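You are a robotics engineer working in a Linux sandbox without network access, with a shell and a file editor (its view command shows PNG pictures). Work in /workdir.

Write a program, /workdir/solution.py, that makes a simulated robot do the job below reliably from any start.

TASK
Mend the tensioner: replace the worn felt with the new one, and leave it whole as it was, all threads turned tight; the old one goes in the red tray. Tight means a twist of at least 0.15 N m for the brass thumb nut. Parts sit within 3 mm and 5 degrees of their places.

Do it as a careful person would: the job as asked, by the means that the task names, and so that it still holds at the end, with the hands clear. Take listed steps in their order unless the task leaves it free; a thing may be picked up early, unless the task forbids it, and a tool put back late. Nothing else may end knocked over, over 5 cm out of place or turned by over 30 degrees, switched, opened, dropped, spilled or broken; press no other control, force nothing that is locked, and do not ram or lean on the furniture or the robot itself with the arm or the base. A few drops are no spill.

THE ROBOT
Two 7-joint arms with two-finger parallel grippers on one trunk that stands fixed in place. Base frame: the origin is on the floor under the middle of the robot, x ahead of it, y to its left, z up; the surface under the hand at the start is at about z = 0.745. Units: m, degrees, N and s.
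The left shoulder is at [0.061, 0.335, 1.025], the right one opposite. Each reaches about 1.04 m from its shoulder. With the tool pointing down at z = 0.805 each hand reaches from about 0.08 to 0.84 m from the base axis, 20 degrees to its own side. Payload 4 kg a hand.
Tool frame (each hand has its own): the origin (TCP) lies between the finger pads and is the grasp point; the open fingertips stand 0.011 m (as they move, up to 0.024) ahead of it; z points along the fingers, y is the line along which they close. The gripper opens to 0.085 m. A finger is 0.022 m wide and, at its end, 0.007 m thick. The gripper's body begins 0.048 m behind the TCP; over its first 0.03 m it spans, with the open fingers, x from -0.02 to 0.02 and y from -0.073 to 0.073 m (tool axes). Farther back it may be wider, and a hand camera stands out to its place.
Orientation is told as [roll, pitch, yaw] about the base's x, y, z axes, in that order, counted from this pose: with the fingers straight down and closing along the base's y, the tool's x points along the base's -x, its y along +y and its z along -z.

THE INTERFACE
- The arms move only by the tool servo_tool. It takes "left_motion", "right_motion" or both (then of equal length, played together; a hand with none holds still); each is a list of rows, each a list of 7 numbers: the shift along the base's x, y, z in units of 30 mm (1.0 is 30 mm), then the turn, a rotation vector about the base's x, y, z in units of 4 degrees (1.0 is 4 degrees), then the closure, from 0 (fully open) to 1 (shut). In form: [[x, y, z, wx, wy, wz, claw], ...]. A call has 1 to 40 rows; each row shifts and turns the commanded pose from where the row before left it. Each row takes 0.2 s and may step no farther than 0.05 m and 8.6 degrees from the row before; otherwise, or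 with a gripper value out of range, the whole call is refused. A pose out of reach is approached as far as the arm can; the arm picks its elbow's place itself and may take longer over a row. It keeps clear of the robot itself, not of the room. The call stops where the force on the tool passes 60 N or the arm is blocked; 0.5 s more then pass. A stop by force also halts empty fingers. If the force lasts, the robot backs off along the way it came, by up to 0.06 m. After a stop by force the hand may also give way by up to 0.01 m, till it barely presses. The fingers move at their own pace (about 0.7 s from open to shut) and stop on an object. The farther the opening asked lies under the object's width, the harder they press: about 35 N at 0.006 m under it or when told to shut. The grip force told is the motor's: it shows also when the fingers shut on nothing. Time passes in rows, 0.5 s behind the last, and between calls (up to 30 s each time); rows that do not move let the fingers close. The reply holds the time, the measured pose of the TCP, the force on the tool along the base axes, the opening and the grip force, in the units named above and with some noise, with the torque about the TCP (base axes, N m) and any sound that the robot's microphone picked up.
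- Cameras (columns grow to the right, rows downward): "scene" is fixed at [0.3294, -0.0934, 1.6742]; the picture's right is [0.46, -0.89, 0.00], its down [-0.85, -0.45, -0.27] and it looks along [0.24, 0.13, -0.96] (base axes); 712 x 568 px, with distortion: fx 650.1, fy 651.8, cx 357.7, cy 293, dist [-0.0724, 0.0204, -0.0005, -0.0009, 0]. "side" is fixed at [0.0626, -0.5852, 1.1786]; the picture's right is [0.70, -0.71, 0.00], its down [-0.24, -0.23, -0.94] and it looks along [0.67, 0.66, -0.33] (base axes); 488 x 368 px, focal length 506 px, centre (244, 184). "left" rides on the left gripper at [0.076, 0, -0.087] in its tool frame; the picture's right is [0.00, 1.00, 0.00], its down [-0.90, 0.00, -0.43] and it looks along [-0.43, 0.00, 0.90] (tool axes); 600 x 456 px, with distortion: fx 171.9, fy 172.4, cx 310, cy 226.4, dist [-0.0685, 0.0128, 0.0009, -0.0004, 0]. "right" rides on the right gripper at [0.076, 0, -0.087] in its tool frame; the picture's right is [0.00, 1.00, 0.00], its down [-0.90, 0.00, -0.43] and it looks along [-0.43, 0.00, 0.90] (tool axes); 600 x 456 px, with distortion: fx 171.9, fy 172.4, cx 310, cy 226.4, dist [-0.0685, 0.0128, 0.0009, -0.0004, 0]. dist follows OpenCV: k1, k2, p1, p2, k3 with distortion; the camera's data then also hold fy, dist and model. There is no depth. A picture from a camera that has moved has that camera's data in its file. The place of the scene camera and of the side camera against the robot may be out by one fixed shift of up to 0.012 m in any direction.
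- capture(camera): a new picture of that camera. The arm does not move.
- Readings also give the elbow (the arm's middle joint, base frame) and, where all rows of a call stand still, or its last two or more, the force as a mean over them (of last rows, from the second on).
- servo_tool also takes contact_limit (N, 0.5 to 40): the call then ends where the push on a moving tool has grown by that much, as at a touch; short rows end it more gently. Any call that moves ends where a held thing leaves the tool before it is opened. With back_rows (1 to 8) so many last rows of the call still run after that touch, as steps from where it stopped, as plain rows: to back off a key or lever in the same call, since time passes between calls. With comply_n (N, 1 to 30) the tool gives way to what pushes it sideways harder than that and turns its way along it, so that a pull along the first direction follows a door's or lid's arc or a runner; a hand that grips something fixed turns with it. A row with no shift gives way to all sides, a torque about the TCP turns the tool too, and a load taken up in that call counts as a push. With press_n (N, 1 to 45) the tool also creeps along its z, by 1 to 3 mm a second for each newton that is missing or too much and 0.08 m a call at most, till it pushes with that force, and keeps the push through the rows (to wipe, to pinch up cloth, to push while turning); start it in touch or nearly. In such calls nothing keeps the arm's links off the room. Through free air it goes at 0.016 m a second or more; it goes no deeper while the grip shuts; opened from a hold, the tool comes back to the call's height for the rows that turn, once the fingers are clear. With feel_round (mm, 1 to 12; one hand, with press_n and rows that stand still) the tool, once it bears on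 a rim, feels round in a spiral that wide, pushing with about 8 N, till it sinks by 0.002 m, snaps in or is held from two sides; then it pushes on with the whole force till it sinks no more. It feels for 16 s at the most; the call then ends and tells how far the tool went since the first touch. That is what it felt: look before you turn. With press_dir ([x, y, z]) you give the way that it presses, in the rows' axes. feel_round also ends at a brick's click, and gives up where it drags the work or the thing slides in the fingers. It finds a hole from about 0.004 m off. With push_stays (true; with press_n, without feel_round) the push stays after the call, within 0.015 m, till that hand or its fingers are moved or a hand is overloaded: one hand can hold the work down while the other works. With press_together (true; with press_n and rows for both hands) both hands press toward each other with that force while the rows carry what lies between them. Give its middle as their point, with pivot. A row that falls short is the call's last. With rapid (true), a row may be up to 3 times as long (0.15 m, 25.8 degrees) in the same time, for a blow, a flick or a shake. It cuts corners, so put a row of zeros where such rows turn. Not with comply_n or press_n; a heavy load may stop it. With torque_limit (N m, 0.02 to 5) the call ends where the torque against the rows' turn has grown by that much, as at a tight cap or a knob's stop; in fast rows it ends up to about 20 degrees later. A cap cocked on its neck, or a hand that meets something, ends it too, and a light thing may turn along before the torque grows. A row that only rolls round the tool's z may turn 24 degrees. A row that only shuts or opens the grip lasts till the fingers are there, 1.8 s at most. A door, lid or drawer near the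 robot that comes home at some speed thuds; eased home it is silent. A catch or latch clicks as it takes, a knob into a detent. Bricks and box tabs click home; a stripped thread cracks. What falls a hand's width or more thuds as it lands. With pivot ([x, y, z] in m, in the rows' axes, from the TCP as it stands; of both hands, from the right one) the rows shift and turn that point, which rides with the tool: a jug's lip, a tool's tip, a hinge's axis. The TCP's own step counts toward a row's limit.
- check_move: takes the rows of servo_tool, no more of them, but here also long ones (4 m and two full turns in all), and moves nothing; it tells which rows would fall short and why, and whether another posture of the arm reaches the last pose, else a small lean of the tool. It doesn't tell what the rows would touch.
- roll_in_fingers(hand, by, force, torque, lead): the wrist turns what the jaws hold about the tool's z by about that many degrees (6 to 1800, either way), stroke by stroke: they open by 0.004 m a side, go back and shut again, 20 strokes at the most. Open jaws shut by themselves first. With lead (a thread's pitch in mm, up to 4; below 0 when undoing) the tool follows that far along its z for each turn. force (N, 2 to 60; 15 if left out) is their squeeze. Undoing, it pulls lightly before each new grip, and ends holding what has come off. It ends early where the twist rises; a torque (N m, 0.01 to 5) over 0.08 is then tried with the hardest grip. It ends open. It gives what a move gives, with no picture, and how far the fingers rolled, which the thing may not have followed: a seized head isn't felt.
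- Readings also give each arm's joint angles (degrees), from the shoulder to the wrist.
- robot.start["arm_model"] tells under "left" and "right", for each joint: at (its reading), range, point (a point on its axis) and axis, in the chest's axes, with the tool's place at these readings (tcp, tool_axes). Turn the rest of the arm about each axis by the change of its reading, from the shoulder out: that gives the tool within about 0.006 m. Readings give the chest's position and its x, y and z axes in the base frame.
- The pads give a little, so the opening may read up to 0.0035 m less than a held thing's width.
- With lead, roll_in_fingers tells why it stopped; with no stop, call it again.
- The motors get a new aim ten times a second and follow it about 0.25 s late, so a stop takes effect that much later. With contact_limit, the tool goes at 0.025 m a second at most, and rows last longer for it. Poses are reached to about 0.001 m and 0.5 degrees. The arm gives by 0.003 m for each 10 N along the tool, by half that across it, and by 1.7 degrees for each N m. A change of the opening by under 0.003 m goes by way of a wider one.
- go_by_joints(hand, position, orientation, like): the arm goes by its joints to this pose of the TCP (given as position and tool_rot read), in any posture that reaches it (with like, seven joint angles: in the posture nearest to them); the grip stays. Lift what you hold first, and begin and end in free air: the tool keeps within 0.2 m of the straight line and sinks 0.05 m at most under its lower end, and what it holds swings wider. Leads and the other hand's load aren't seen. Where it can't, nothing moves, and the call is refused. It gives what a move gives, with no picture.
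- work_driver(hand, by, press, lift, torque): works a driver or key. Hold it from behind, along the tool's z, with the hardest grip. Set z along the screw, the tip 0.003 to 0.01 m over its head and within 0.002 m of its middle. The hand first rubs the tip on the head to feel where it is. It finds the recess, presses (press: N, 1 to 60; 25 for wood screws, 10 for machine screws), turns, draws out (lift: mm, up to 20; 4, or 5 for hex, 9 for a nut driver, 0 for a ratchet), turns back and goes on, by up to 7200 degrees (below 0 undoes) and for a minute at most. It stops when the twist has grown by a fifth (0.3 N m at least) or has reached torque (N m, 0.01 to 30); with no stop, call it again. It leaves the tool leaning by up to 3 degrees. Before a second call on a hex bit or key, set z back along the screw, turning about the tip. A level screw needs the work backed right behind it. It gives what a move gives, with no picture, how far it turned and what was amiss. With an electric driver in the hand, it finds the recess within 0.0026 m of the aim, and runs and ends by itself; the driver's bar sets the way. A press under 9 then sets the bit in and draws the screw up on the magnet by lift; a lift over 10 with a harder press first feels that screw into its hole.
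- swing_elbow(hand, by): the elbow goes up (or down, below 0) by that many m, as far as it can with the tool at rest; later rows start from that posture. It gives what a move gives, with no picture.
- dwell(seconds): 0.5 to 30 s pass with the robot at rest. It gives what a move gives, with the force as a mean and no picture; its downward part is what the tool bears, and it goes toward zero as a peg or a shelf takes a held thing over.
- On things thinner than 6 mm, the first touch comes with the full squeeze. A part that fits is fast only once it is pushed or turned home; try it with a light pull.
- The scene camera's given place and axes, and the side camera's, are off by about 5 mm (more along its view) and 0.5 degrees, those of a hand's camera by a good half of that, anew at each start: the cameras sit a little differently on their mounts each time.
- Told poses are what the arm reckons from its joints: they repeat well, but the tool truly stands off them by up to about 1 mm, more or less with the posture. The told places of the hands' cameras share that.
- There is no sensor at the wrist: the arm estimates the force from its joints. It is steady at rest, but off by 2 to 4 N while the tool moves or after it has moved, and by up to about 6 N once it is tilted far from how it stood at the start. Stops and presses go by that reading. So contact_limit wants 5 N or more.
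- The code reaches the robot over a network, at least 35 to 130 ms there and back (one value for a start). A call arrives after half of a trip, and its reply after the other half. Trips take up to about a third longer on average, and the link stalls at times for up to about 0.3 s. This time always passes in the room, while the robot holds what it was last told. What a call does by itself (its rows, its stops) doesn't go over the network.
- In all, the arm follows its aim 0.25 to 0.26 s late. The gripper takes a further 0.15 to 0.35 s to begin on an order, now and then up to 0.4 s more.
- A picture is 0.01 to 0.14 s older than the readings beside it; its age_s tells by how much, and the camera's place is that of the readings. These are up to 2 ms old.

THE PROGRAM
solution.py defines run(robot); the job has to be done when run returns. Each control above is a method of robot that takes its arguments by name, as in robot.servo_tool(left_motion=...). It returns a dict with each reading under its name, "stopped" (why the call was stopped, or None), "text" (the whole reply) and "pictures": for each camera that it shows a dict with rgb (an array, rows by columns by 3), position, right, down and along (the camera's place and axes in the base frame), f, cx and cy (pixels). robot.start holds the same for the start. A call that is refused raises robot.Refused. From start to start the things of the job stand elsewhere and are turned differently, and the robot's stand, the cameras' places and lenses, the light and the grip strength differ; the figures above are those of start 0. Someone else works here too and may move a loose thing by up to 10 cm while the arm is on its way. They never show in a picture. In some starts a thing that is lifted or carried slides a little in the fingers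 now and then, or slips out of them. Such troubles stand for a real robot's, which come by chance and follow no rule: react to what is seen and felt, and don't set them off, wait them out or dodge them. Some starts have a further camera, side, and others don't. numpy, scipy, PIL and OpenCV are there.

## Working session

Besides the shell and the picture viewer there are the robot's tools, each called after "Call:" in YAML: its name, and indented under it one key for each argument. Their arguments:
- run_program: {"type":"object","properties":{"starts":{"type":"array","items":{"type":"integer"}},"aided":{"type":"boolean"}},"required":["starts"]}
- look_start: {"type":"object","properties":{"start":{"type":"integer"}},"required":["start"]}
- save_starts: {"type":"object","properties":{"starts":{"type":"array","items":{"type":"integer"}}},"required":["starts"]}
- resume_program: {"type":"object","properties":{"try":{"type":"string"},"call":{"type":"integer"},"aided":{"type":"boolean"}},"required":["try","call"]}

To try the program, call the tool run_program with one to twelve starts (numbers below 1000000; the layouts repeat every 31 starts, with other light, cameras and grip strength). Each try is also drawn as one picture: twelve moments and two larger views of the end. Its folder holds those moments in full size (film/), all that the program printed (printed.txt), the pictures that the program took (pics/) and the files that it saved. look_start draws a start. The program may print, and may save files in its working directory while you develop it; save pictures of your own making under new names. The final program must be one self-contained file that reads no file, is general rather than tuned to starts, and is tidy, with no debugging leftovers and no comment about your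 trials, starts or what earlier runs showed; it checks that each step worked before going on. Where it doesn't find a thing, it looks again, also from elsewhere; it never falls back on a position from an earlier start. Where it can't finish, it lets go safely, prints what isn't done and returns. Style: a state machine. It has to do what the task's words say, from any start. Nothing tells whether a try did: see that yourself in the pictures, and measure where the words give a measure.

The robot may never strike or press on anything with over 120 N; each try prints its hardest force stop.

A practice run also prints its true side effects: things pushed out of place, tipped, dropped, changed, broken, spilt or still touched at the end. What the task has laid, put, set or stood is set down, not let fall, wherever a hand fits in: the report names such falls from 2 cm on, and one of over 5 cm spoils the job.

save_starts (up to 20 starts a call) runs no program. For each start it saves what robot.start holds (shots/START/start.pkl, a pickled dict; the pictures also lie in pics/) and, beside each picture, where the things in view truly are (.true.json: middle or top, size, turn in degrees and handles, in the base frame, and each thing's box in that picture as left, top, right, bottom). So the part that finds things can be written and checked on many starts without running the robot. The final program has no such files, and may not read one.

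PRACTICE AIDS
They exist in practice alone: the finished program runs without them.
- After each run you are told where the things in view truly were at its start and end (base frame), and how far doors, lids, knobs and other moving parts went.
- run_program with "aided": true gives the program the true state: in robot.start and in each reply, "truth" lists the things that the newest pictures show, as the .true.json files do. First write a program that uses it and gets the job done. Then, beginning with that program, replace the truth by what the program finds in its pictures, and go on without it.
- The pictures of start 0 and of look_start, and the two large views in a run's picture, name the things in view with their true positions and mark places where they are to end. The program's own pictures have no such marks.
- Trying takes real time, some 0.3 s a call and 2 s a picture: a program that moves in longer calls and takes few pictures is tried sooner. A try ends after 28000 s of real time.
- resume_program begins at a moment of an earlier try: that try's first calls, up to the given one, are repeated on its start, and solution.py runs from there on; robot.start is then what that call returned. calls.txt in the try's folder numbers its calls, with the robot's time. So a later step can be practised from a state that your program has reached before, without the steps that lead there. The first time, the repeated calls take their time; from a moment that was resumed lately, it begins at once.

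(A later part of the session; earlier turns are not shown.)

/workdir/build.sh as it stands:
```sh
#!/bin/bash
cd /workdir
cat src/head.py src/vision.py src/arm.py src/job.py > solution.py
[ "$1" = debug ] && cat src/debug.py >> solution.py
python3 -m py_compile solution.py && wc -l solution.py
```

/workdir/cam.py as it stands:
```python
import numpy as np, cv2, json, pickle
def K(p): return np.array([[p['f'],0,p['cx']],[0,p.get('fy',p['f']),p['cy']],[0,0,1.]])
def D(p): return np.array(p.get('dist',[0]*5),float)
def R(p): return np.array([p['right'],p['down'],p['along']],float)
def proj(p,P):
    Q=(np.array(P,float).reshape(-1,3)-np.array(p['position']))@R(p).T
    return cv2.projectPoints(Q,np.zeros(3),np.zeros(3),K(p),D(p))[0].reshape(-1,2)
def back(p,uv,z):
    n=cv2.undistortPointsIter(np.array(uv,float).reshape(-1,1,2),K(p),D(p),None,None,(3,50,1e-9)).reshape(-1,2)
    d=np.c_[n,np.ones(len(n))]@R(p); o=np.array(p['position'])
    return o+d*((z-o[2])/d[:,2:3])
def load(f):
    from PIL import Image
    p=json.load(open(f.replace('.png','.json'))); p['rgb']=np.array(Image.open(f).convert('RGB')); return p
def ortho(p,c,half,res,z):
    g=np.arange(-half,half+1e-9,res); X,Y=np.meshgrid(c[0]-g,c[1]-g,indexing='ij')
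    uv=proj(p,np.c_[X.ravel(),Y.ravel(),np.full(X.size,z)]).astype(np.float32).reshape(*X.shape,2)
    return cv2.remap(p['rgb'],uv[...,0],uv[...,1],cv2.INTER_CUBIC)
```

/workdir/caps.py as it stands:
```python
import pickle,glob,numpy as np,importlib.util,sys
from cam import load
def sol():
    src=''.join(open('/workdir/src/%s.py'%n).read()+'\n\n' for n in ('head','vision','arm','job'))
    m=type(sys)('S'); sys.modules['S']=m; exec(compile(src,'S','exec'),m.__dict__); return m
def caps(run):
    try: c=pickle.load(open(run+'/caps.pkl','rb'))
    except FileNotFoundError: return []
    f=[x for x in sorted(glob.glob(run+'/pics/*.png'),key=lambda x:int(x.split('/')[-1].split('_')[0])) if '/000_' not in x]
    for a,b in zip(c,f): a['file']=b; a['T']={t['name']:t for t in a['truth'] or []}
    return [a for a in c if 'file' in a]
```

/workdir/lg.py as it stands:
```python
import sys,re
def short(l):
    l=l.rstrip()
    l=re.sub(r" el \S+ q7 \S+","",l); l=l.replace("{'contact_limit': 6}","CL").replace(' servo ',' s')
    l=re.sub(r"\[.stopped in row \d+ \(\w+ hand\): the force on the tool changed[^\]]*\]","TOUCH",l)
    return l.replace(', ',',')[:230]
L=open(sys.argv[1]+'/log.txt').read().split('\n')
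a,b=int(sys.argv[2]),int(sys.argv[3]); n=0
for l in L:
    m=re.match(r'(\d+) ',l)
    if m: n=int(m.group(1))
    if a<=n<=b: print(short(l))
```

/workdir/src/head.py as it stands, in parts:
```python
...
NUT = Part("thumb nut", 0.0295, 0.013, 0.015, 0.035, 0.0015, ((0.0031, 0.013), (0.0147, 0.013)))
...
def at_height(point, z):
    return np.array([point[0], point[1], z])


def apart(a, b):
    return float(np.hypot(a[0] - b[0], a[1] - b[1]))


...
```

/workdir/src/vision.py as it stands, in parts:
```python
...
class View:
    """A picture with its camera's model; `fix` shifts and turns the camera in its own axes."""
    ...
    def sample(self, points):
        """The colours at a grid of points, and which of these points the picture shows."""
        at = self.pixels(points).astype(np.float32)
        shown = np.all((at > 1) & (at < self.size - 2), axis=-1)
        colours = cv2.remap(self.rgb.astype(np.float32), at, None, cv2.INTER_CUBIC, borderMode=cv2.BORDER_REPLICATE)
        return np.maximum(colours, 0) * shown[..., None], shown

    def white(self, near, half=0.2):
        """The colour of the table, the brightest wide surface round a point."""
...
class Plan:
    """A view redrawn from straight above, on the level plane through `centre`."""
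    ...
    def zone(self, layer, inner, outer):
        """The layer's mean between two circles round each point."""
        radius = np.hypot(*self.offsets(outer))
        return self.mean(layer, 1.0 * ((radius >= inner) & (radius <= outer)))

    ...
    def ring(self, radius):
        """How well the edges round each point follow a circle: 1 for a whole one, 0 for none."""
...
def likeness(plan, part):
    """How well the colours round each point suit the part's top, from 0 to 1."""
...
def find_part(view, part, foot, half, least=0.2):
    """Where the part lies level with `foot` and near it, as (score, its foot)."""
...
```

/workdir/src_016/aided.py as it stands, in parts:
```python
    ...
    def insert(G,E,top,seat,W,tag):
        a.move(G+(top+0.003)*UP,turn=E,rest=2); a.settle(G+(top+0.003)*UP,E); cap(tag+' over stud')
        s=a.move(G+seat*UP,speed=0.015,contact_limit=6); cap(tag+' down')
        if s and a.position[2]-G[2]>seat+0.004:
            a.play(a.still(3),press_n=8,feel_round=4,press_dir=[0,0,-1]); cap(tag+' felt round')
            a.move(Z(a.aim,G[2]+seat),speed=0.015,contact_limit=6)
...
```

View /workdir/runs/018_start18/film.png

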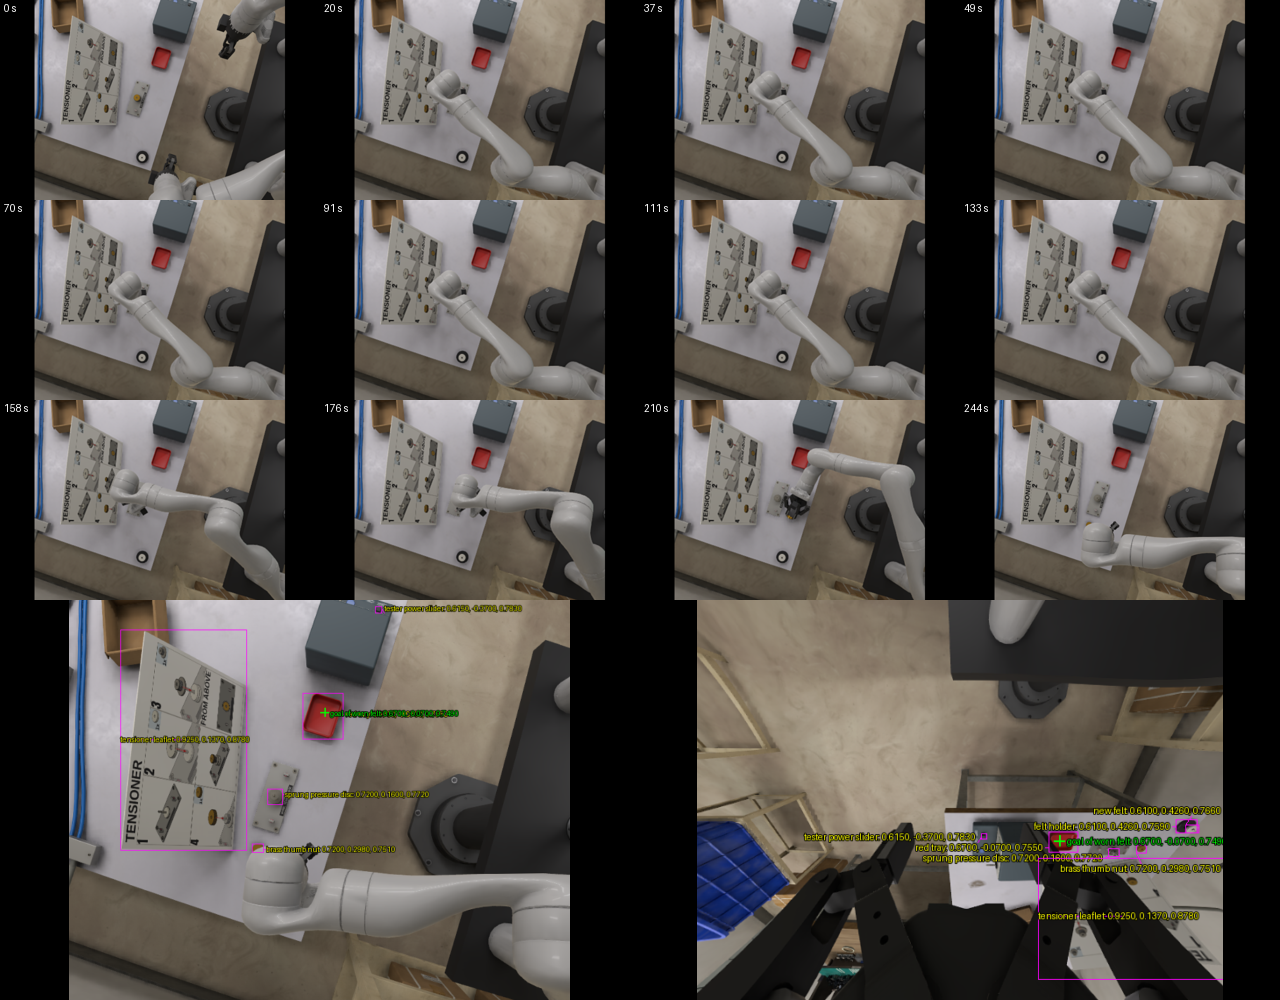

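```bash
cd /workdir; ./build.sh debug
```

```text
1222 solution.py
```

Call:
run_program:
  starts: [23,24,27,29,30,37,32,45,50,59,64,76]
  aided: true

```text
start 23: the program ran to its end; ended at 495 s after 255 calls; force stops 0; side effects: none; picture: runs/019_start23/film.png
truly, at the start (base frame, m): new felt middle [0.643, 0.325, 0.766], turned -93.0 degrees; sprung pressure disc middle [0.67, 0.11, 0.772], turned -90.0 degrees; brass thumb nut middle [0.67, 0.11, 0.786], turned -90.0 degrees; scrap dish top [0.62, -0.12, 0.749], turned -90.0 degrees; felt holder middle [0.643, 0.325, 0.759], turned -93.0 degrees; red tray middle [0.62, -0.12, 0.755], turned -90.0 degrees; coil turns tester middle [0.615, -0.343, 0.802], turned 0.0 degrees; tester power slider middle [0.565, -0.42, 0.783], slid to 0.0 (shut 0.0, open 0.018); blue test button middle [0.639, -0.42, 0.776], slid to -0.0 (shut 0.0, open 0.003)
truly, at the end (base frame, m): new felt middle [0.67, 0.11, 0.762], turned -113.0 degrees; sprung pressure disc middle [0.671, 0.11, 0.772], turned 43.0 degrees; brass thumb nut middle [0.67, 0.11, 0.786], turned -120.0 degrees; worn felt middle [0.621, -0.119, 0.752], turned -109.0 degrees; scrap dish top [0.62, -0.12, 0.749], turned -90.0 degrees; tensioner leaflet middle [0.846, 0.097, 0.878], turned -97.0 degrees; felt holder middle [0.643, 0.325, 0.759], turned -93.0 degrees; red tray middle [0.62, -0.12, 0.755], turned -90.0 degrees; tester power slider middle [0.565, -0.42, 0.783], slid to 0.0 (shut 0.0, open 0.018); coil turns tester middle [0.615, -0.343, 0.802], turned 0.0 degrees; blue test button middle [0.639, -0.42, 0.776], slid to -0.0 (shut 0.0, open 0.003)
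truly, parts that move: tester power slider slides from 0 (shut) to 18 (open) mm: 0 at the start, 0 to 0 on the way, 0 at the end; blue test button slides from 0 (shut) to 3 (open) mm: -0 at the start, -0 to -0 on the way, -0 at the end
the pressure disc slipped out; trying again
the pressure disc slipped out; trying again
the pressure disc slipped out; trying again
left 0 setbacks 3

start 24: the program ran to its end; ended at 455 s after 243 calls; force stops 0; side effects: none; picture: runs/019_start24/film.png
truly, at the start (base frame, m): new felt middle [0.608, 0.331, 0.766], turned -126.0 degrees; sprung pressure disc middle [0.62, 0.16, 0.772], turned -90.0 degrees; brass thumb nut middle [0.62, 0.16, 0.786], turned -90.0 degrees; worn felt middle [0.62, 0.16, 0.762], turned -90.0 degrees; scrap dish top [0.57, -0.07, 0.749], turned -90.0 degrees; red tray middle [0.57, -0.07, 0.755], turned -90.0 degrees; coil turns tester middle [0.565, -0.293, 0.802], turned 0.0 degrees; tester power slider middle [0.515, -0.37, 0.783], slid to 0.0 (shut 0.0, open 0.018); felt holder middle [0.608, 0.331, 0.759], turned -126.0 degrees; blue test button middle [0.589, -0.37, 0.776], slid to -0.0 (shut 0.0, open 0.003); tensioner leaflet middle [0.797, 0.143, 0.878], turned -93.0 degrees
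truly, at the end (base frame, m): new felt middle [0.621, 0.16, 0.762], turned -144.0 degrees; sprung pressure disc middle [0.62, 0.16, 0.772], turned -89.0 degrees; brass thumb nut middle [0.62, 0.16, 0.786], turned -142.0 degrees; worn felt middle [0.569, -0.069, 0.752], turned -110.0 degrees; scrap dish top [0.569, -0.071, 0.749], turned -90.0 degrees; felt holder middle [0.608, 0.331, 0.759], turned -126.0 degrees; tensioner leaflet middle [0.797, 0.143, 0.878], turned -93.0 degrees; red tray middle [0.569, -0.071, 0.755], turned -90.0 degrees; tester power slider middle [0.515, -0.37, 0.783], slid to 0.0 (shut 0.0, open 0.018); coil turns tester middle [0.565, -0.293, 0.802], turned 0.0 degrees; blue test button middle [0.589, -0.37, 0.776], slid to -0.0 (shut 0.0, open 0.003)
truly, parts that move: tester power slider slides from 0 (shut) to 18 (open) mm: 0 at the start, 0 to 0 on the way, 0 at the end; blue test button slides from 0 (shut) to 3 (open) mm: -0 at the start, -0 to -0 on the way, -0 at the end
the thumb nut is not in the fingers; trying again
left 0 setbacks 1

start 27: the program ran to its end; ended at 516 s after 230 calls; force stops 0; side effects: none; picture: runs/019_start27/film.png
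truly, at the start (base frame, m): new felt middle [0.669, 0.293, 0.766], turned -118.0 degrees; sprung pressure disc middle [0.72, 0.06, 0.772], turned -90.0 degrees; brass thumb nut middle [0.72, 0.06, 0.786], turned -90.0 degrees; worn felt middle [0.72, 0.06, 0.762], turned -90.0 degrees; scrap dish top [0.67, -0.17, 0.749], turned -90.0 degrees; felt holder middle [0.669, 0.293, 0.759], turned -118.0 degrees; red tray middle [0.67, -0.17, 0.755], turned -90.0 degrees; coil turns tester middle [0.665, -0.393, 0.802], turned 0.0 degrees
truly, at the end (base frame, m): new felt middle [0.719, 0.06, 0.762], turned -137.0 degrees; sprung pressure disc middle [0.72, 0.06, 0.772], turned -90.0 degrees; brass thumb nut middle [0.72, 0.06, 0.786], turned -3.0 degrees; worn felt middle [0.671, -0.164, 0.752], turned -108.0 degrees; scrap dish top [0.67, -0.17, 0.749], turned -90.0 degrees; felt holder middle [0.669, 0.293, 0.759], turned -118.0 degrees; red tray middle [0.67, -0.17, 0.755], turned -90.0 degrees; tensioner leaflet middle [0.943, 0.042, 0.878], turned -85.0 degrees; tester power slider middle [0.615, -0.47, 0.783], slid to 0.0 (shut 0.0, open 0.018); coil turns tester middle [0.665, -0.393, 0.802], turned 0.0 degrees
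truly, parts that move: tester power slider slides from 0 (shut) to 18 (open) mm: 0 at the start, 0 to 0 on the way, 0 at the end
left 0 setbacks 0

start 29: the program ran to its end; ended at 492 s after 231 calls; force stops 0; side effects: none; picture: runs/019_start29/film.png
truly, at the start (base frame, m): new felt middle [0.605, 0.324, 0.766], turned -80.0 degrees; sprung pressure disc middle [0.72, 0.06, 0.772], turned -90.0 degrees; brass thumb nut middle [0.72, 0.06, 0.786], turned -90.0 degrees; worn felt middle [0.72, 0.06, 0.762], turned -90.0 degrees; scrap dish top [0.67, -0.17, 0.749], turned -90.0 degrees; felt holder middle [0.605, 0.324, 0.759], turned -80.0 degrees; red tray middle [0.67, -0.17, 0.755], turned -90.0 degrees; coil turns tester middle [0.665, -0.393, 0.802], turned 0.0 degrees; tester power slider middle [0.615, -0.47, 0.783], slid to 0.0 (shut 0.0, open 0.018)
truly, at the end (base frame, m): new felt middle [0.72, 0.06, 0.762], turned -87.0 degrees; sprung pressure disc middle [0.72, 0.06, 0.772], turned -91.0 degrees; brass thumb nut middle [0.72, 0.06, 0.786], turned 1.0 degrees; worn felt middle [0.666, -0.167, 0.752], turned -108.0 degrees; scrap dish top [0.668, -0.171, 0.749], turned -90.0 degrees; red tray middle [0.668, -0.171, 0.755], turned -90.0 degrees; tensioner leaflet middle [0.925, 0.092, 0.878], turned -101.0 degrees; felt holder middle [0.605, 0.324, 0.759], turned -80.0 degrees; tester power slider middle [0.615, -0.47, 0.783], slid to 0.0 (shut 0.0, open 0.018); coil turns tester middle [0.665, -0.393, 0.802], turned 0.0 degrees
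truly, parts that move: tester power slider slides from 0 (shut) to 18 (open) mm: 0 at the start, 0 to 0 on the way, 0 at the end
left 0 setbacks 0

start 30: the program ran to its end; ended at 497 s after 231 calls; force stops 0; side effects: none; picture: runs/019_start30/film.png
truly, at the start (base frame, m): new felt middle [0.686, 0.291, 0.766], turned -65.0 degrees; sprung pressure disc middle [0.72, 0.06, 0.772], turned -90.0 degrees; brass thumb nut middle [0.72, 0.06, 0.786], turned -90.0 degrees; worn felt middle [0.72, 0.06, 0.762], turned -90.0 degrees; scrap dish top [0.67, -0.17, 0.749], turned -90.0 degrees; red tray middle [0.67, -0.17, 0.755], turned -90.0 degrees; coil turns tester middle [0.665, -0.393, 0.802], turned 0.0 degrees
truly, at the end (base frame, m): new felt middle [0.72, 0.059, 0.762], turned -83.0 degrees; sprung pressure disc middle [0.719, 0.06, 0.772], turned -90.0 degrees; brass thumb nut middle [0.72, 0.06, 0.786], turned 0.0 degrees; worn felt middle [0.672, -0.166, 0.752], turned -108.0 degrees; scrap dish top [0.672, -0.171, 0.749], turned -90.0 degrees; tensioner leaflet middle [0.885, 0.029, 0.878], turned -80.0 degrees; red tray middle [0.672, -0.171, 0.755], turned -90.0 degrees; felt holder middle [0.686, 0.291, 0.759], turned -65.0 degrees; tester power slider middle [0.615, -0.47, 0.783], slid to 0.0 (shut 0.0, open 0.018); coil turns tester middle [0.665, -0.393, 0.802], turned 0.0 degrees
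truly, parts that move: tester power slider slides from 0 (shut) to 18 (open) mm: 0 at the start, 0 to 0 on the way, 0 at the end
left 0 setbacks 0

start 37: the program ran to its end; ended at 469 s after 229 calls; force stops 0; side effects: none; picture: runs/019_start37/film.png
truly, at the start (base frame, m): new felt middle [0.784, -0.015, 0.766], turned -103.0 degrees; sprung pressure disc middle [0.693, -0.254, 0.772], turned -135.0 degrees; brass thumb nut middle [0.693, -0.254, 0.786], turned -135.0 degrees; worn felt middle [0.693, -0.254, 0.762], turned -135.0 degrees; scrap dish top [0.706, -0.106, 0.749], turned 120.0 degrees; coil turns tester middle [0.334, -0.536, 0.802], turned -45.0 degrees; red tray middle [0.706, -0.106, 0.755], turned 120.0 degrees; blue test button middle [0.296, -0.607, 0.776], slid to -0.0 (shut 0.0, open 0.003); tester power slider middle [0.244, -0.555, 0.783], slid to 0.0 (shut 0.0, open 0.018); felt holder middle [0.784, -0.015, 0.759], turned -103.0 degrees
truly, at the end (base frame, m): new felt middle [0.692, -0.254, 0.762], turned -122.0 degrees; sprung pressure disc middle [0.693, -0.254, 0.772], turned -135.0 degrees; brass thumb nut middle [0.693, -0.254, 0.786], turned -154.0 degrees; worn felt middle [0.704, -0.104, 0.752], turned -122.0 degrees; scrap dish top [0.706, -0.106, 0.749], turned 120.0 degrees; red tray middle [0.706, -0.106, 0.755], turned 120.0 degrees; felt holder middle [0.784, -0.015, 0.759], turned -103.0 degrees; tensioner leaflet middle [0.872, -0.323, 0.878], turned -134.0 degrees
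truly, parts that move: blue test button slides from 0 (shut) to 3 (open) mm: -0 at the start, -0 to -0 on the way, -0 at the end; tester power slider slides from 0 (shut) to 18 (open) mm: 0 at the start, 0 to 0 on the way, 0 at the end
left 0 setbacks 0

start 32: the program ran to its end; ended at 504 s after 239 calls; force stops 0; side effects: none; picture: runs/019_start32/film.png
truly, at the start (base frame, m): new felt middle [0.702, 0.292, 0.766], turned -104.0 degrees; sprung pressure disc middle [0.72, 0.06, 0.772], turned -90.0 degrees; brass thumb nut middle [0.72, 0.06, 0.786], turned -90.0 degrees; scrap dish top [0.67, -0.17, 0.749], turned -90.0 degrees; felt holder middle [0.702, 0.292, 0.759], turned -104.0 degrees; red tray middle [0.67, -0.17, 0.755], turned -90.0 degrees; coil turns tester middle [0.665, -0.393, 0.802], turned 0.0 degrees
truly, at the end (base frame, m): new felt middle [0.72, 0.06, 0.762], turned -123.0 degrees; sprung pressure disc middle [0.72, 0.06, 0.772], turned -89.0 degrees; brass thumb nut middle [0.72, 0.06, 0.786], turned -2.0 degrees; worn felt middle [0.671, -0.165, 0.752], turned -108.0 degrees; scrap dish top [0.671, -0.171, 0.749], turned -90.0 degrees; red tray middle [0.671, -0.171, 0.755], turned -90.0 degrees; tensioner leaflet middle [0.905, 0.133, 0.878], turned -102.0 degrees; felt holder middle [0.702, 0.292, 0.759], turned -104.0 degrees; tester power slider middle [0.615, -0.47, 0.783], slid to 0.0 (shut 0.0, open 0.018); coil turns tester middle [0.665, -0.393, 0.802], turned 0.0 degrees
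truly, parts that move: tester power slider slides from 0 (shut) to 18 (open) mm: 0 at the start, 0 to 0 on the way, 0 at the end; blue test button slides from 0 (shut) to 3 (open) mm: -0 at the start, -0 to -0 on the way, -0 at the end
the pressure disc is not in the fingers; trying again
left 0 setbacks 1

start 45: the program ran to its end; ended at 495 s after 230 calls; force stops 0; side effects: none; picture: runs/019_start45/film.png
truly, at the start (base frame, m): new felt middle [0.605, 0.216, 0.766], turned -81.0 degrees; sprung pressure disc middle [0.72, 0.06, 0.772], turned -90.0 degrees; brass thumb nut middle [0.72, 0.06, 0.786], turned -90.0 degrees; worn felt middle [0.72, 0.06, 0.762], turned -90.0 degrees; scrap dish top [0.622, 0.045, 0.749], turned -128.0 degrees; red tray middle [0.622, 0.045, 0.755], turned -128.0 degrees; coil turns tester middle [0.665, -0.393, 0.802], turned 0.0 degrees; felt holder middle [0.605, 0.216, 0.759], turned -81.0 degrees; tester power slider middle [0.615, -0.47, 0.783], slid to 0.0 (shut 0.0, open 0.018); blue test button middle [0.689, -0.47, 0.776], slid to -0.0 (shut 0.0, open 0.003)
truly, at the end (base frame, m): new felt middle [0.72, 0.06, 0.762], turned -92.0 degrees; sprung pressure disc middle [0.72, 0.06, 0.772], turned -92.0 degrees; brass thumb nut middle [0.72, 0.06, 0.786], turned 0.0 degrees; worn felt middle [0.622, 0.048, 0.752], turned -96.0 degrees; scrap dish top [0.622, 0.045, 0.749], turned -128.0 degrees; red tray middle [0.622, 0.045, 0.755], turned -128.0 degrees; felt holder middle [0.605, 0.216, 0.759], turned -81.0 degrees; tensioner leaflet middle [0.883, 0.089, 0.878], turned -85.0 degrees; tester power slider middle [0.615, -0.47, 0.783], slid to 0.0 (shut 0.0, open 0.018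); coil turns tester middle [0.665, -0.393, 0.802], turned 0.0 degrees
truly, parts that move: tester power slider slides from 0 (shut) to 18 (open) mm: 0 at the start, 0 to 0 on the way, 0 at the end; blue test button slides from 0 (shut) to 3 (open) mm: -0 at the start, -0 to -0 on the way, -0 at the end
left 0 setbacks 0

start 50: the program ran to its end; ended at 473 s after 240 calls; force stops 0; side effects: none; picture: runs/019_start50/film.png
truly, at the start (base frame, m): new felt middle [0.579, 0.35, 0.766], turned -105.0 degrees; sprung pressure disc middle [0.62, 0.11, 0.772], turned -90.0 degrees; brass thumb nut middle [0.62, 0.11, 0.786], turned -90.0 degrees; worn felt middle [0.62, 0.11, 0.762], turned -90.0 degrees; scrap dish top [0.57, -0.12, 0.749], turned -90.0 degrees; felt holder middle [0.579, 0.35, 0.759], turned -105.0 degrees; coil turns tester middle [0.565, -0.343, 0.802], turned 0.0 degrees; red tray middle [0.57, -0.12, 0.755], turned -90.0 degrees; tester power slider middle [0.515, -0.42, 0.783], slid to 0.0 (shut 0.0, open 0.018); tensioner leaflet middle [0.876, 0.177, 0.878], turned -87.0 degrees
truly, at the end (base frame, m): new felt middle [0.62, 0.109, 0.762], turned -128.0 degrees; sprung pressure disc middle [0.619, 0.11, 0.772], turned -91.0 degrees; brass thumb nut middle [0.62, 0.11, 0.786], turned -4.0 degrees; worn felt middle [0.57, -0.117, 0.752], turned -111.0 degrees; scrap dish top [0.571, -0.119, 0.749], turned -90.0 degrees; red tray middle [0.571, -0.119, 0.755], turned -90.0 degrees; felt holder middle [0.579, 0.35, 0.759], turned -105.0 degrees; tester power slider middle [0.515, -0.42, 0.783], slid to 0.0 (shut 0.0, open 0.018); tensioner leaflet middle [0.876, 0.177, 0.878], turned -87.0 degrees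; coil turns tester middle [0.565, -0.343, 0.802], turned 0.0 degrees; blue test button middle [0.589, -0.42, 0.776], slid to -0.0 (shut 0.0, open 0.003)
truly, parts that move: tester power slider slides from 0 (shut) to 18 (open) mm: 0 at the start, 0 to 0 on the way, 0 at the end; blue test button slides from 0 (shut) to 3 (open) mm: -0 at the start, -0 to -0 on the way, -0 at the end
the thumb nut is not in the fingers; trying again
left 0 setbacks 1

start 59: the program ran to its end; ended at 766 s after 406 calls; force stops 0; side effects: none; picture: runs/019_start59/film.png
truly, at the start (base frame, m): new felt middle [0.826, -0.034, 0.766], turned -124.0 degrees; sprung pressure disc middle [0.693, -0.255, 0.772], turned -135.0 degrees; brass thumb nut middle [0.693, -0.255, 0.786], turned -135.0 degrees; scrap dish top [0.72, -0.117, 0.749], turned -7.0 degrees; coil turns tester middle [0.334, -0.536, 0.802], turned -45.0 degrees; blue test button middle [0.296, -0.607, 0.776], slid to -0.0 (shut 0.0, open 0.003); tester power slider middle [0.244, -0.555, 0.783], slid to 0.0 (shut 0.0, open 0.018); tensioner leaflet middle [0.83, -0.384, 0.878], turned -144.0 degrees
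truly, at the end (base frame, m): new felt middle [0.692, -0.254, 0.762], turned -139.0 degrees; sprung pressure disc middle [0.693, -0.254, 0.772], turned -135.0 degrees; brass thumb nut middle [0.693, -0.255, 0.786], turned -155.0 degrees; worn felt middle [0.719, -0.117, 0.752], turned -123.0 degrees; scrap dish top [0.72, -0.117, 0.749], turned -7.0 degrees; red tray middle [0.72, -0.117, 0.755], turned -7.0 degrees; tensioner leaflet middle [0.83, -0.384, 0.878], turned -144.0 degrees; felt holder middle [0.826, -0.034, 0.759], turned -124.0 degrees
truly, parts that move: blue test button slides from 0 (shut) to 3 (open) mm: -0 at the start, -0 to -0 on the way, -0 at the end; tester power slider slides from 0 (shut) to 18 (open) mm: 0 at the start, 0 to 0 on the way, 0 at the end
the views of the thumb nut disagree; trying again
the views of the thumb nut disagree; trying again
the views of the thumb nut disagree; trying again
the views of the thumb nut disagree; trying again
the views of the thumb nut disagree; trying again
the views of the thumb nut disagree; trying again
the views of the thumb nut disagree; trying again
the new felt has shifted in the fingers; trying again
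left 0 setbacks 8

start 64: the program ran to its end; ended at 497 s after 241 calls; force stops 0; side effects: none; picture: runs/019_start64/film.png
truly, at the start (base frame, m): new felt middle [0.686, 0.207, 0.766], turned -63.0 degrees; sprung pressure disc middle [0.72, 0.06, 0.772], turned -90.0 degrees; brass thumb nut middle [0.72, 0.06, 0.786], turned -90.0 degrees; worn felt middle [0.72, 0.06, 0.762], turned -90.0 degrees; scrap dish top [0.63, 0.055, 0.749], turned -94.0 degrees; red tray middle [0.63, 0.055, 0.755], turned -94.0 degrees; coil turns tester middle [0.665, -0.393, 0.802], turned 0.0 degrees
truly, at the end (base frame, m): new felt middle [0.72, 0.06, 0.762], turned -73.0 degrees; sprung pressure disc middle [0.72, 0.059, 0.772], turned -112.0 degrees; brass thumb nut middle [0.72, 0.06, 0.786], turned -2.0 degrees; worn felt middle [0.633, 0.057, 0.752], turned -96.0 degrees; scrap dish top [0.631, 0.055, 0.749], turned -94.0 degrees; red tray middle [0.631, 0.055, 0.755], turned -94.0 degrees; felt holder middle [0.686, 0.207, 0.759], turned -63.0 degrees; tensioner leaflet middle [0.886, 0.115, 0.878], turned -82.0 degrees; tester power slider middle [0.615, -0.47, 0.783], slid to 0.0 (shut 0.0, open 0.018); coil turns tester middle [0.665, -0.393, 0.802], turned 0.0 degrees
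truly, parts that move: tester power slider slides from 0 (shut) to 18 (open) mm: 0 at the start, 0 to 0 on the way, 0 at the end; blue test button slides from 0 (shut) to 3 (open) mm: -0 at the start, -0 to -0 on the way, -0 at the end
the pressure disc slipped out; trying again
left 0 setbacks 1

start 76: the program ran to its end; ended at 462 s after 230 calls; force stops 0; side effects: none; picture: runs/019_start76/film.png
truly, at the start (base frame, m): new felt middle [0.604, 0.216, 0.766], turned -81.0 degrees; sprung pressure disc middle [0.72, 0.06, 0.772], turned -90.0 degrees; brass thumb nut middle [0.72, 0.06, 0.786], turned -90.0 degrees; scrap dish top [0.622, 0.045, 0.749], turned -128.0 degrees; felt holder middle [0.604, 0.216, 0.759], turned -81.0 degrees; red tray middle [0.622, 0.045, 0.755], turned -128.0 degrees; coil turns tester middle [0.665, -0.392, 0.802], turned 0.0 degrees; tester power slider middle [0.615, -0.47, 0.783], slid to 0.0 (shut 0.0, open 0.018); tensioner leaflet middle [0.883, 0.09, 0.878], turned -85.0 degrees
truly, at the end (base frame, m): new felt middle [0.721, 0.06, 0.762], turned -92.0 degrees; sprung pressure disc middle [0.72, 0.061, 0.772], turned -91.0 degrees; brass thumb nut middle [0.72, 0.06, 0.786], turned -6.0 degrees; worn felt middle [0.62, 0.045, 0.752], turned -96.0 degrees; scrap dish top [0.623, 0.045, 0.749], turned -128.0 degrees; red tray middle [0.623, 0.045, 0.755], turned -128.0 degrees; felt holder middle [0.604, 0.216, 0.759], turned -81.0 degrees; tensioner leaflet middle [0.883, 0.09, 0.878], turned -85.0 degrees; tester power slider middle [0.615, -0.47, 0.783], slid to 0.0 (shut 0.0, open 0.018); coil turns tester middle [0.665, -0.392, 0.802], turned 0.0 degrees
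truly, parts that move: tester power slider slides from 0 (shut) to 18 (open) mm: 0 at the start, 0 to 0 on the way, 0 at the end
left 0 setbacks 0
```

```bash
cd /workdir; python3 slides.py runs/019_* | cut -c1-200; grep -h "fit_stud" runs/019_start59/log.txt | head -22 | cut -c1-170; for r in runs/019_*; do grep "fit_stud" $r/log.txt | tail -1 | awk '{printf "%s ",$3}'; done; ls runs/019_start59/pics | grep png | head -16 | tr '\n' ' '
```

```text
019_start23 97 park disc SLIP [0.67  0.11  0.773] -> [0.67  0.11  0.772] t 0 tcp [0.6703, 0.1099, 0.8287]
019_start23 105 park disc SLIP [0.671 0.11  0.773] -> [0.67  0.11  0.772] t 0 tcp [0.671, 0.1097, 0.8278]
019_start23 114 park disc JUMP disc [0.67  0.109 0.805] -> [0.614 0.152 0.753] t 0 SLIP tcp [0.5818, 0.1756, 0.8108]
019_start24 148 grip nut JUMP nut [0.534 0.159 0.751] -> [0.556 0.231 0.751] t 0  tcp [0.5337, 0.1589, 0.7713]
019_start32 137 grip disc JUMP disc [0.632 0.128 0.753] -> [0.657 0.177 0.753] t 0  tcp [0.633, 0.1278, 0.7733]
019_start37 126 fit new SLIDE [0.3 0.  2.1] tilt 4 tcp [0.6858, -0.252, 0.8187]
019_start50 150 grip nut JUMP nut [0.533 0.11  0.751] -> [0.505 0.167 0.751] t 0  tcp [0.5323, 0.1121, 0.7691]
019_start64 141 fit disc JUMP disc [ 0.6   -0.058  0.789] -> [ 0.638 -0.025  0.753] t 0 SLIP tcp [0.6818, 0.0213, 0.8253]
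  -> fit_stud 0.0017 point [0.6187, -0.2537, 0.9299] fix [0.16, 0.01, -0.01, 0.0, -0.01, 0.0] stud [0.6933, -0.2576, 0.745]
  -> fit_stud 0.0361 point [0.693, -0.2576, 0.8275] fix [0.08, -0.06, 0.26, -0.06, -0.03, 0.02] stud [0.6928, -0.2574, 0.745]
  -> fit_stud 0.0206 point [0.6931, -0.2579, 0.8273] fix [2.5, -0.44, 0.27, -0.05, -0.07, 0.01] stud [0.6931, -0.2549, 0.745]
  -> fit_stud 0.0201 point [0.6929, -0.2578, 0.827] fix [2.5, -0.45, 0.27, -0.05, -0.07, 0.01] stud [0.6932, -0.2549, 0.745]
  -> fit_stud 0.0209 point [0.6931, -0.2547, 0.8035] fix [2.51, -0.48, 0.28, -0.05, -0.07, 0.01] stud [0.6932, -0.2549, 0.745]
  -> fit_stud 0.0003 point [0.6136, -0.265, 0.9048] fix [0.03, -0.01, -0.0, -0.0, -0.0, 0.0] stud [0.6931, -0.2577, 0.745]
  -> fit_stud 0.0496 point [0.6931, -0.2575, 0.8263] fix [-0.0, -0.12, 0.25, -0.09, -0.03, 0.04] stud [0.6923, -0.2574, 0.745]
  -> fit_stud 0.0459 point [0.6934, -0.2574, 0.8266] fix [2.44, -0.29, 0.44, -0.09, -0.07, 0.03] stud [0.6929, -0.2549, 0.745]
  -> fit_stud 0.0463 point [0.6933, -0.257, 0.8264] fix [2.45, -0.26, 0.46, -0.09, -0.07, 0.03] stud [0.6929, -0.2549, 0.745]
  -> fit_stud 0.0468 point [0.6933, -0.2544, 0.8027] fix [2.45, -0.28, 0.47, -0.09, -0.07, 0.03] stud [0.6929, -0.2549, 0.745]
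  -> fit_stud 0.0003 point [0.6133, -0.2647, 0.9049] fix [0.02, -0.01, -0.0, -0.0, -0.0, 0.0] stud [0.6933, -0.2575, 0.745]
  -> fit_stud 0.0407 point [0.6937, -0.2575, 0.8262] fix [0.02, -0.29, 0.64, -0.08, 0.04, 0.01] stud [0.6922, -0.2575, 0.745]
  -> fit_stud 0.0369 point [0.6932, -0.2576, 0.8271] fix [2.57, -0.35, 0.83, -0.08, -0.01, 0.0] stud [0.6929, -0.2549, 0.745]
  -> fit_stud 0.0943 point [0.6937, -0.2576, 0.826] fix [2.76, -0.42, 0.73, -0.06, -0.0, -0.0] stud [0.693, -0.2548, 0.745]
  -> fit_stud 0.0942 point [0.6935, -0.2548, 0.803] fix [2.77, -0.46, 0.76, -0.06, -0.0, -0.0] stud [0.693, -0.2548, 0.745]
  -> fit_stud 0.0003 point [0.6136, -0.2647, 0.9049] fix [0.03, -0.01, -0.0, -0.0, -0.0, 0.0] stud [0.6934, -0.2578, 0.745]
  -> fit_stud 0.0666 point [0.6928, -0.2576, 0.8269] fix [0.05, -0.31, 0.72, -0.13, 0.01, 0.03] stud [0.692, -0.2576, 0.745]
  -> fit_stud 0.0645 point [0.6931, -0.2579, 0.8267] fix [2.78, -0.1, 0.97, -0.12, -0.03, 0.02] stud [0.6932, -0.2549, 0.745]
  -> fit_stud 0.1314 point [0.6933, -0.2577, 0.8274] fix [2.59, -0.05, 1.0, -0.14, -0.03, 0.03] stud [0.693, -0.2551, 0.745]
  -> fit_stud 0.1314 point [0.6931, -0.2551, 0.8027] fix [2.6, -0.09, 1.02, -0.14, -0.03, 0.03] stud [0.693, -0.2551, 0.745]
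  -> fit_stud 0.0003 point [0.6137, -0.2651, 0.904] fix [0.02, -0.01, -0.0, -0.0, -0.0, 0.0] stud [0.6934, -0.2577, 0.745]
  -> fit_stud 0.0362 point [0.6933, -0.2571, 0.8272] fix [0.0, -0.22, 0.45, -0.07, 0.02, 0.01] stud [0.6926, -0.2576, 0.745]
0.1882 0.2426 0.2718 0.269 0.1794 0.1542 0.1271 0.2632 0.1488 0.2666 0.217 0.1556 000_left.png 000_right.png 000_scene.png 000_side.png 005_right.png 008_right.png 011_right.png 013_right.png 025_right.png 031_right.png 034_right.png 036_right.png 039_right.png 051_right.png 056_right.png 059_right.png 
```

```bash
cd /workdir; n=$(grep -n "left the tool" runs/019_start23/log.txt | head -1 | cut -d: -f2 | cut -d' ' -f1); python3 lg.py runs/019_start23 $((n-6)) $((n+30)) | cut -c1-210
```

```text
91 179.9 s1  p [0.585,0.0998,0.771] r [0.2,0.0,-49.1] F [0.2,-0.4,0.2] g 0.0412 0.0  nut [0.585,0.1,0.751] t0 y-94
92 181.6 s5  p [0.5852,0.0997,0.833] r [0.2,0.0,-49.1] F [0.6,-1.1,-0.8] g 0.0412 0.1
PRINT done: take the thumb nut off
== grip pressure disc
93 183.0 s4  p [0.6698,0.1103,0.8363] r [-0.3,0.2,-45.2] F [-0.2,-0.7,0.1] g 0.0331 0.0
94 185.7 s10 CL p [0.6702,0.1102,0.7948] r [-0.2,0.1,-45.2] F [0.4,-1.2,0.7] g 0.0331 0.2
95 187.6 s1  p [0.6705,0.1099,0.7952] r [-0.2,0.1,-45.2] F [0.3,-1.5,0.5] g 0.0197 31.2  disc [0.67,0.11,0.773] t0
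== take_hold pressure disc
== park pressure disc
96 CAP left
  -> free_spot [0.582,0.175,0.7452] point [0.67,0.1098,0.7652]
97 190.3 s6  p [0.6703,0.1099,0.8287] r [-0.2,0.0,-45.2] F [-0.3,-1.5,0.0] g 0.0119 0.1 ['stopped in row 6 (left hand): the held thing left the tool; the commanded pose is now the measured one'] disc [0.67,0.11
== slipped pressure disc
98 191.5 s1  p [0.6703,0.1099,0.8286] r [-0.2,0.1,-45.2] F [-0.1,-1.4,0.0] g 0.0331 0.1
99 192.6 s2  p [0.6696,0.1098,0.8369] r [-0.2,0.1,-45.2] F [0.9,-0.6,0.0] g 0.0331 0.0
100 CAP left
  -> sightings [] point [0.6691,0.1097,0.8069]
PRINT the pressure disc slipped out; trying again
== grip pressure disc
101 194.0 s2  p [0.6696,0.1098,0.8368] r [-0.2,0.1,-45.2] F [1.1,-0.4,0.5] g 0.0331 0.1
102 196.6 s10 CL p [0.6705,0.1102,0.7946] r [-0.2,0.1,-45.2] F [0.5,-1.3,0.3] g 0.0331 0.0
103 198.4 s1  p [0.6706,0.1102,0.795] r [-0.2,0.0,-45.2] F [0.7,-1.5,0.5] g 0.0197 31.0  disc [0.671,0.11,0.773] t0
== take_hold pressure disc
== park pressure disc
104 CAP left
  -> free_spot [0.582,0.175,0.7452] point [0.67,0.1098,0.7652]
105 201.0 s6  p [0.671,0.1097,0.8278] r [-0.2,0.0,-45.2] F [1.0,-1.3,-0.3] g 0.0125 0.2 ['stopped in row 6 (left hand): the held thing left the tool; the commanded pose is now the measured one'] disc [0.67,0.11
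== slipped pressure disc
106 202.5 s1  p [0.671,0.1097,0.8279] r [-0.2,0.0,-45.2] F [1.0,-1.2,-0.1] g 0.0336 0.2
107 203.5 s2  p [0.6707,0.1095,0.8373] r [-0.2,0.0,-45.2] F [0.1,-1.1,-0.3] g 0.0336 0.0
108 CAP left
  -> sightings [] point [0.6701,0.1091,0.8075]
PRINT the pressure disc slipped out; trying again
== grip pressure disc
109 204.9 s2  p [0.6707,0.1096,0.837] r [-0.2,0.0,-45.2] F [0.2,-1.0,-0.2] g 0.0336 0.1
110 207.5 s10 CL p [0.6703,0.11,0.7943] r [-0.2,0.0,-45.2] F [1.6,-1.3,0.3] g 0.0336 0.0
111 209.4 s1  p [0.6705,0.1099,0.7948] r [-0.2,0.0,-45.2] F [0.8,-1.3,0.4] g 0.0197 30.8  disc [0.67,0.11,0.773] t1
== take_hold pressure disc
== park pressure disc
112 CAP left
  -> free_spot [0.582,0.175,0.7452] point [0.67,0.1098,0.7652]
113 211.4 s6  p [0.6704,0.1096,0.8272] r [-0.2,0.0,-45.2] F [0.9,-0.8,-0.5] g 0.0197 30.7  disc [0.67,0.109,0.805] t1
114 214.0 s7  p [0.5818,0.1756,0.8108] r [-0.1,-0.2,-42.2] F [1.2,-2.0,1.2] g 0.0119 0.1 ['stopped in row 7 (left hand): the held thing left the tool; the commanded pose is now the measured one'] disc [0.614,0.
== slipped pressure disc
115 215.2 s1  p [0.5818,0.1756,0.8109] r [-0.1,-0.2,-42.2] F [1.0,-2.0,1.0] g 0.0328 0.0
116 216.5 s3  p [0.5819,0.1757,0.8367] r [-0.1,-0.2,-42.2] F [0.0,-0.4,0.0] g 0.0328 0.1
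117 CAP left
  -> sightings [[0.6136,0.1526,0.7452]] point [0.5816,0.1756,0.8071]
PRINT the pressure disc slipped out; trying again
== find pressure disc
118 221.7 s21  p [0.6143,0.152,0.8367] r [0.0,-0.2,-178.2] F [0.2,-0.6,0.5] g 0.0328 0.1
119 CAP left
  -> sightings [[0.6146,0.1526,0.7452]] point [0.6142,0.152,0.8069]
== grip pressure disc
120 223.0 s2  p [0.6143,0.1519,0.837] r [0.0,-0.2,-178.1] F [0.1,-0.6,0.0] g 0.0328 0.0
121 226.5 s14 CL p [0.6138,0.1513,0.7742] r [0.0,-0.2,-178.1] F [-0.1,-1.2,1.1] g 0.0328 0.1
122 228.4 s1  p [0.6139,0.1513,0.7745] r [0.0,-0.2,-178.1] F [0.0,-1.4,0.8] g 0.0203 30.9  disc [0.614,0.151,0.753] t0
== take_hold pressure disc
123 CAP left
  -> held_centre [0.614,0.1511,0.7452] point [0.6137,0.1521,0.7452]
== park pressure disc
124 CAP left
  -> free_spot [0.567,0.172,0.7452] point [0.614,0.1511,0.7452]
125 230.6 s6  p [0.6138,0.1508,0.8143] r [0.0,-0.2,-178.2] F [0.9,-0.2,-0.4] g 0.0203 30.8  disc [0.614,0.151,0.792] t0
126 235.5 s21  p [0.5669,0.1714,0.8099] r [-0.1,-0.1,-43.1] F [1.7,-0.4,0.0] g 0.0203 31.0  disc [0.567,0.171,0.788] t0
127 237.1 s5 CL p [0.5674,0.1716,0.7904] r [-0.1,-0.1,-43.1] F [0.2,0.4,0.9] g 0.0203 31.3  disc [0.567,0.171,0.768] t0
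```

```bash
cd /workdir; python3 - <<'E'
from caps import *
import cv2
S=sol(); C=caps('runs/019_start59'); tiles=[]
for a in C[:42]:
    if a['state']!='calibrate' or a['point'][2]>0.79: continue
    v=S.View(load(a['file']),a['fix']); foot=a['stud']+S.NUT.seat*S.UP
    w=v.white(S.at_height(foot,S.TABLE))
    P=S.Plan(v,foot+0.013*S.UP,0.03,0.001,w); n=30
    print(a['file'][-13:],a['rot'],w.round(),[round(float(s),2) for s,_ in S.find_part(v,S.NUT,foot,0.02,0.05)],P.ring(0.0031)[n-1:n+2,n-1:n+2].max().round(2),P.ring(0.0147)[n-1:n+2,n-1:n+2].max().round(2),S.likeness(P,S.NUT)[n,n].round(2),v.sample((foot+0.013*S.UP+[[[0.008,0,0],[-0.008,0,0],[0,0.008,0],[0,-0.008,0]]]))[0].round().astype(int).tolist())
    tiles.append(cv2.resize(v.rgb[150:350,200:420,::-1],None,fx=2,fy=2))
cv2.imwrite('v/a.png',np.hstack([tiles[0],tiles[-2],tiles[-1]]))
E
```

```text
025_right.png [   0.    -0.2 -138. ] [178. 166. 160.] [0.36] 0.66 0.85 0.51 [[[251, 240, 142], [251, 243, 149], [251, 219, 102], [250, 249, 196]]]
051_right.png [   0.     0.2 -137.7] [166. 155. 150.] [0.4] 0.63 0.87 0.55 [[[237, 224, 128], [237, 228, 138], [237, 200, 90], [235, 233, 180]]]
076_right.png [-1.000e-01  1.000e-01 -1.377e+02] [170. 158. 153.] [0.37] 0.71 0.84 0.5 [[[241, 230, 138], [240, 230, 141], [240, 208, 98], [241, 239, 188]]]
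102_right.png [-1.000e-01  0.000e+00 -1.378e+02] [189. 176. 171.] [0.35] 0.62 0.85 0.49 [[[255, 255, 155], [255, 255, 155], [255, 230, 107], [254, 255, 209]]]
126_right.png [-1.00e-01 -2.00e-01 -1.38e+02] [169. 158. 153.] [0.38] 0.71 0.87 0.5 [[[239, 230, 139], [240, 230, 139], [240, 208, 98], [240, 238, 189]]]
150_right.png [ 1.000e-01  1.000e-01 -1.376e+02] [179. 167. 161.] [0.35] 0.67 0.88 0.48 [[[253, 244, 148], [254, 246, 154], [253, 222, 106], [255, 253, 201]]]
173_right.png [ 0.000e+00  1.000e-01 -1.375e+02] [167. 156. 151.] [0.36] 0.66 0.88 0.49 [[[238, 229, 139], [237, 229, 142], [237, 207, 97], [238, 235, 187]]]
196_right.png [-1.000e-01  0.000e+00 -1.378e+02] [178. 166. 160.] [0.41] 0.74 0.88 0.53 [[[250, 238, 139], [252, 241, 145], [252, 215, 97], [249, 247, 193]]]
198_right.png [  0.2  -0.1 -17.7] [188. 175. 171.] [0.84] 0.78 0.87 1.0 [[[142, 100, 28], [145, 102, 29], [138, 97, 27], [161, 115, 33]]]
```

View /workdir/v/a.png

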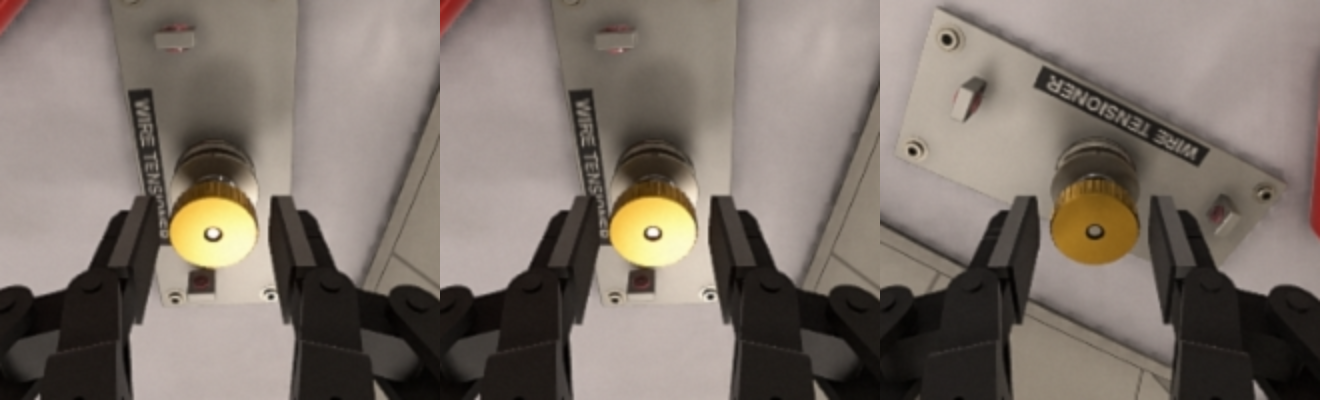

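```bash
cd /workdir; cat > v/t6.py <<'E'
import sys; sys.path.insert(0,'/workdir')
import glob,numpy as np,collections
from caps import *
S=sol()
N={S.NUT:'brass thumb nut',S.DISC:'sprung pressure disc',S.WORN:'worn felt',S.NEW:'new felt'}
res=collections.defaultdict(list); col=collections.defaultdict(list)
for r in sorted(glob.glob('runs/01[5679]_*')):
    for a in caps(r):
        if a['cam']=='scene' or a['state'] not in('find','grip','take_hold','fit','calibrate','slipped','check_tray'): continue
        p=[q for q in N if q.name==a['part']][0]; t=a['T'].get(N[p])
        if not t or t['tilt']>8: continue
        foot=np.array(t['centre'])-p.height/2*S.UP
        if S.apart(foot,a['point'])>0.02: continue
        v=S.View(load(a['file']),a['fix'])
        for q in N:
            f=S.find_part(v,q,foot,0.005 if q is p else 0.014,0.02)
            res[(p.name,q.name)].append((f[0][0] if f else 0,a['file'][5:]))
        P=S.Plan(v,foot+p.height*S.UP,0.012,0.001,v.white(S.at_height(foot,S.TABLE)))
        col[p.name].append((P.zone(P.light,0.005,0.009)[12,12],P.zone(P.yellow,0.005,0.009)[12,12]))
for k in sorted(res):
    s=sorted(res[k]); print(k,len(s),np.percentile([x for x,_ in s],[0,2,10,50,90,100]).round(2),[x for _,x in (s[:3] if k[0]==k[1] else s[-1:])])
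for k in col: print(k,'light,yellow',np.percentile(col[k],[0,2,50,98,100],axis=0).T.round(2).tolist())
E
python3 v/t6.py
```

```text
('new felt', 'new felt') 125 [0.41 0.45 0.56 0.81 0.89 0.93] ['019_start37/pics/153_right.png', '019_start59/pics/329_right.png', '019_start23/pics/184_left.png']
('new felt', 'pressure disc') 125 [0.07 0.08 0.11 0.25 0.43 0.45] ['016_start7/pics/269_left.png']
('new felt', 'thumb nut') 125 [0. 0. 0. 0. 0. 0.] ['019_start76/pics/157_left.png']
('new felt', 'worn felt') 125 [0.   0.   0.   0.02 0.11 0.17] ['015_start5/pics/154_left.png']
('pressure disc', 'new felt') 134 [0.   0.   0.   0.21 0.41 0.47] ['019_start23/pics/148_left.png']
('pressure disc', 'pressure disc') 134 [0.35 0.53 0.59 0.65 0.7  0.82] ['019_start23/pics/152_left.png', '019_start23/pics/126_left.png', '015_start28/pics/157_right.png']
('pressure disc', 'thumb nut') 134 [0. 0. 0. 0. 0. 0.] ['019_start76/pics/171_left.png']
('pressure disc', 'worn felt') 134 [0.05 0.06 0.08 0.24 0.32 0.39] ['019_start23/pics/148_left.png']
('thumb nut', 'new felt') 315 [0.   0.   0.   0.   0.12 0.43] ['019_start59/pics/173_right.png']
('thumb nut', 'pressure disc') 315 [0.   0.   0.   0.   0.07 0.13] ['019_start59/pics/173_right.png']
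('thumb nut', 'thumb nut') 315 [0.   0.35 0.79 0.89 0.95 0.97] ['016_start11/pics/009_left.png', '016_start11/pics/011_left.png', '019_start23/pics/009_left.png']
('thumb nut', 'worn felt') 315 [0.   0.   0.   0.   0.16 0.23] ['016_start17/pics/025_left.png']
('worn felt', 'new felt') 43 [0.   0.1  0.3  0.41 0.53 0.59] ['017_start20/pics/154_left.png']
('worn felt', 'pressure disc') 43 [0.   0.12 0.19 0.24 0.32 0.36] ['017_start20/pics/154_left.png']
('worn felt', 'thumb nut') 43 [0.   0.   0.   0.   0.03 0.04] ['016_start16/pics/147_left.png']
('worn felt', 'worn felt') 43 [0.63 0.66 0.86 0.89 0.91 0.93] ['017_start20/pics/144_left.png', '017_start20/pics/139_left.png', '017_start18/pics/144_left.png']
thumb nut light,yellow [[0.29, 0.31, 0.74, 1.24, 1.33], [0.21, 0.23, 0.47, 0.56, 0.58]]
worn felt light,yellow [[0.24, 0.26, 0.33, 0.36, 0.36], [0.08, 0.08, 0.11, 0.12, 0.12]]
new felt light,yellow [[0.59, 0.62, 0.97, 1.09, 1.1], [0.02, 0.03, 0.04, 0.05, 0.06]]
pressure disc light,yellow [[0.35, 0.44, 0.92, 1.4, 1.6], [-0.03, -0.01, 0.04, 0.07, 0.08]]
```

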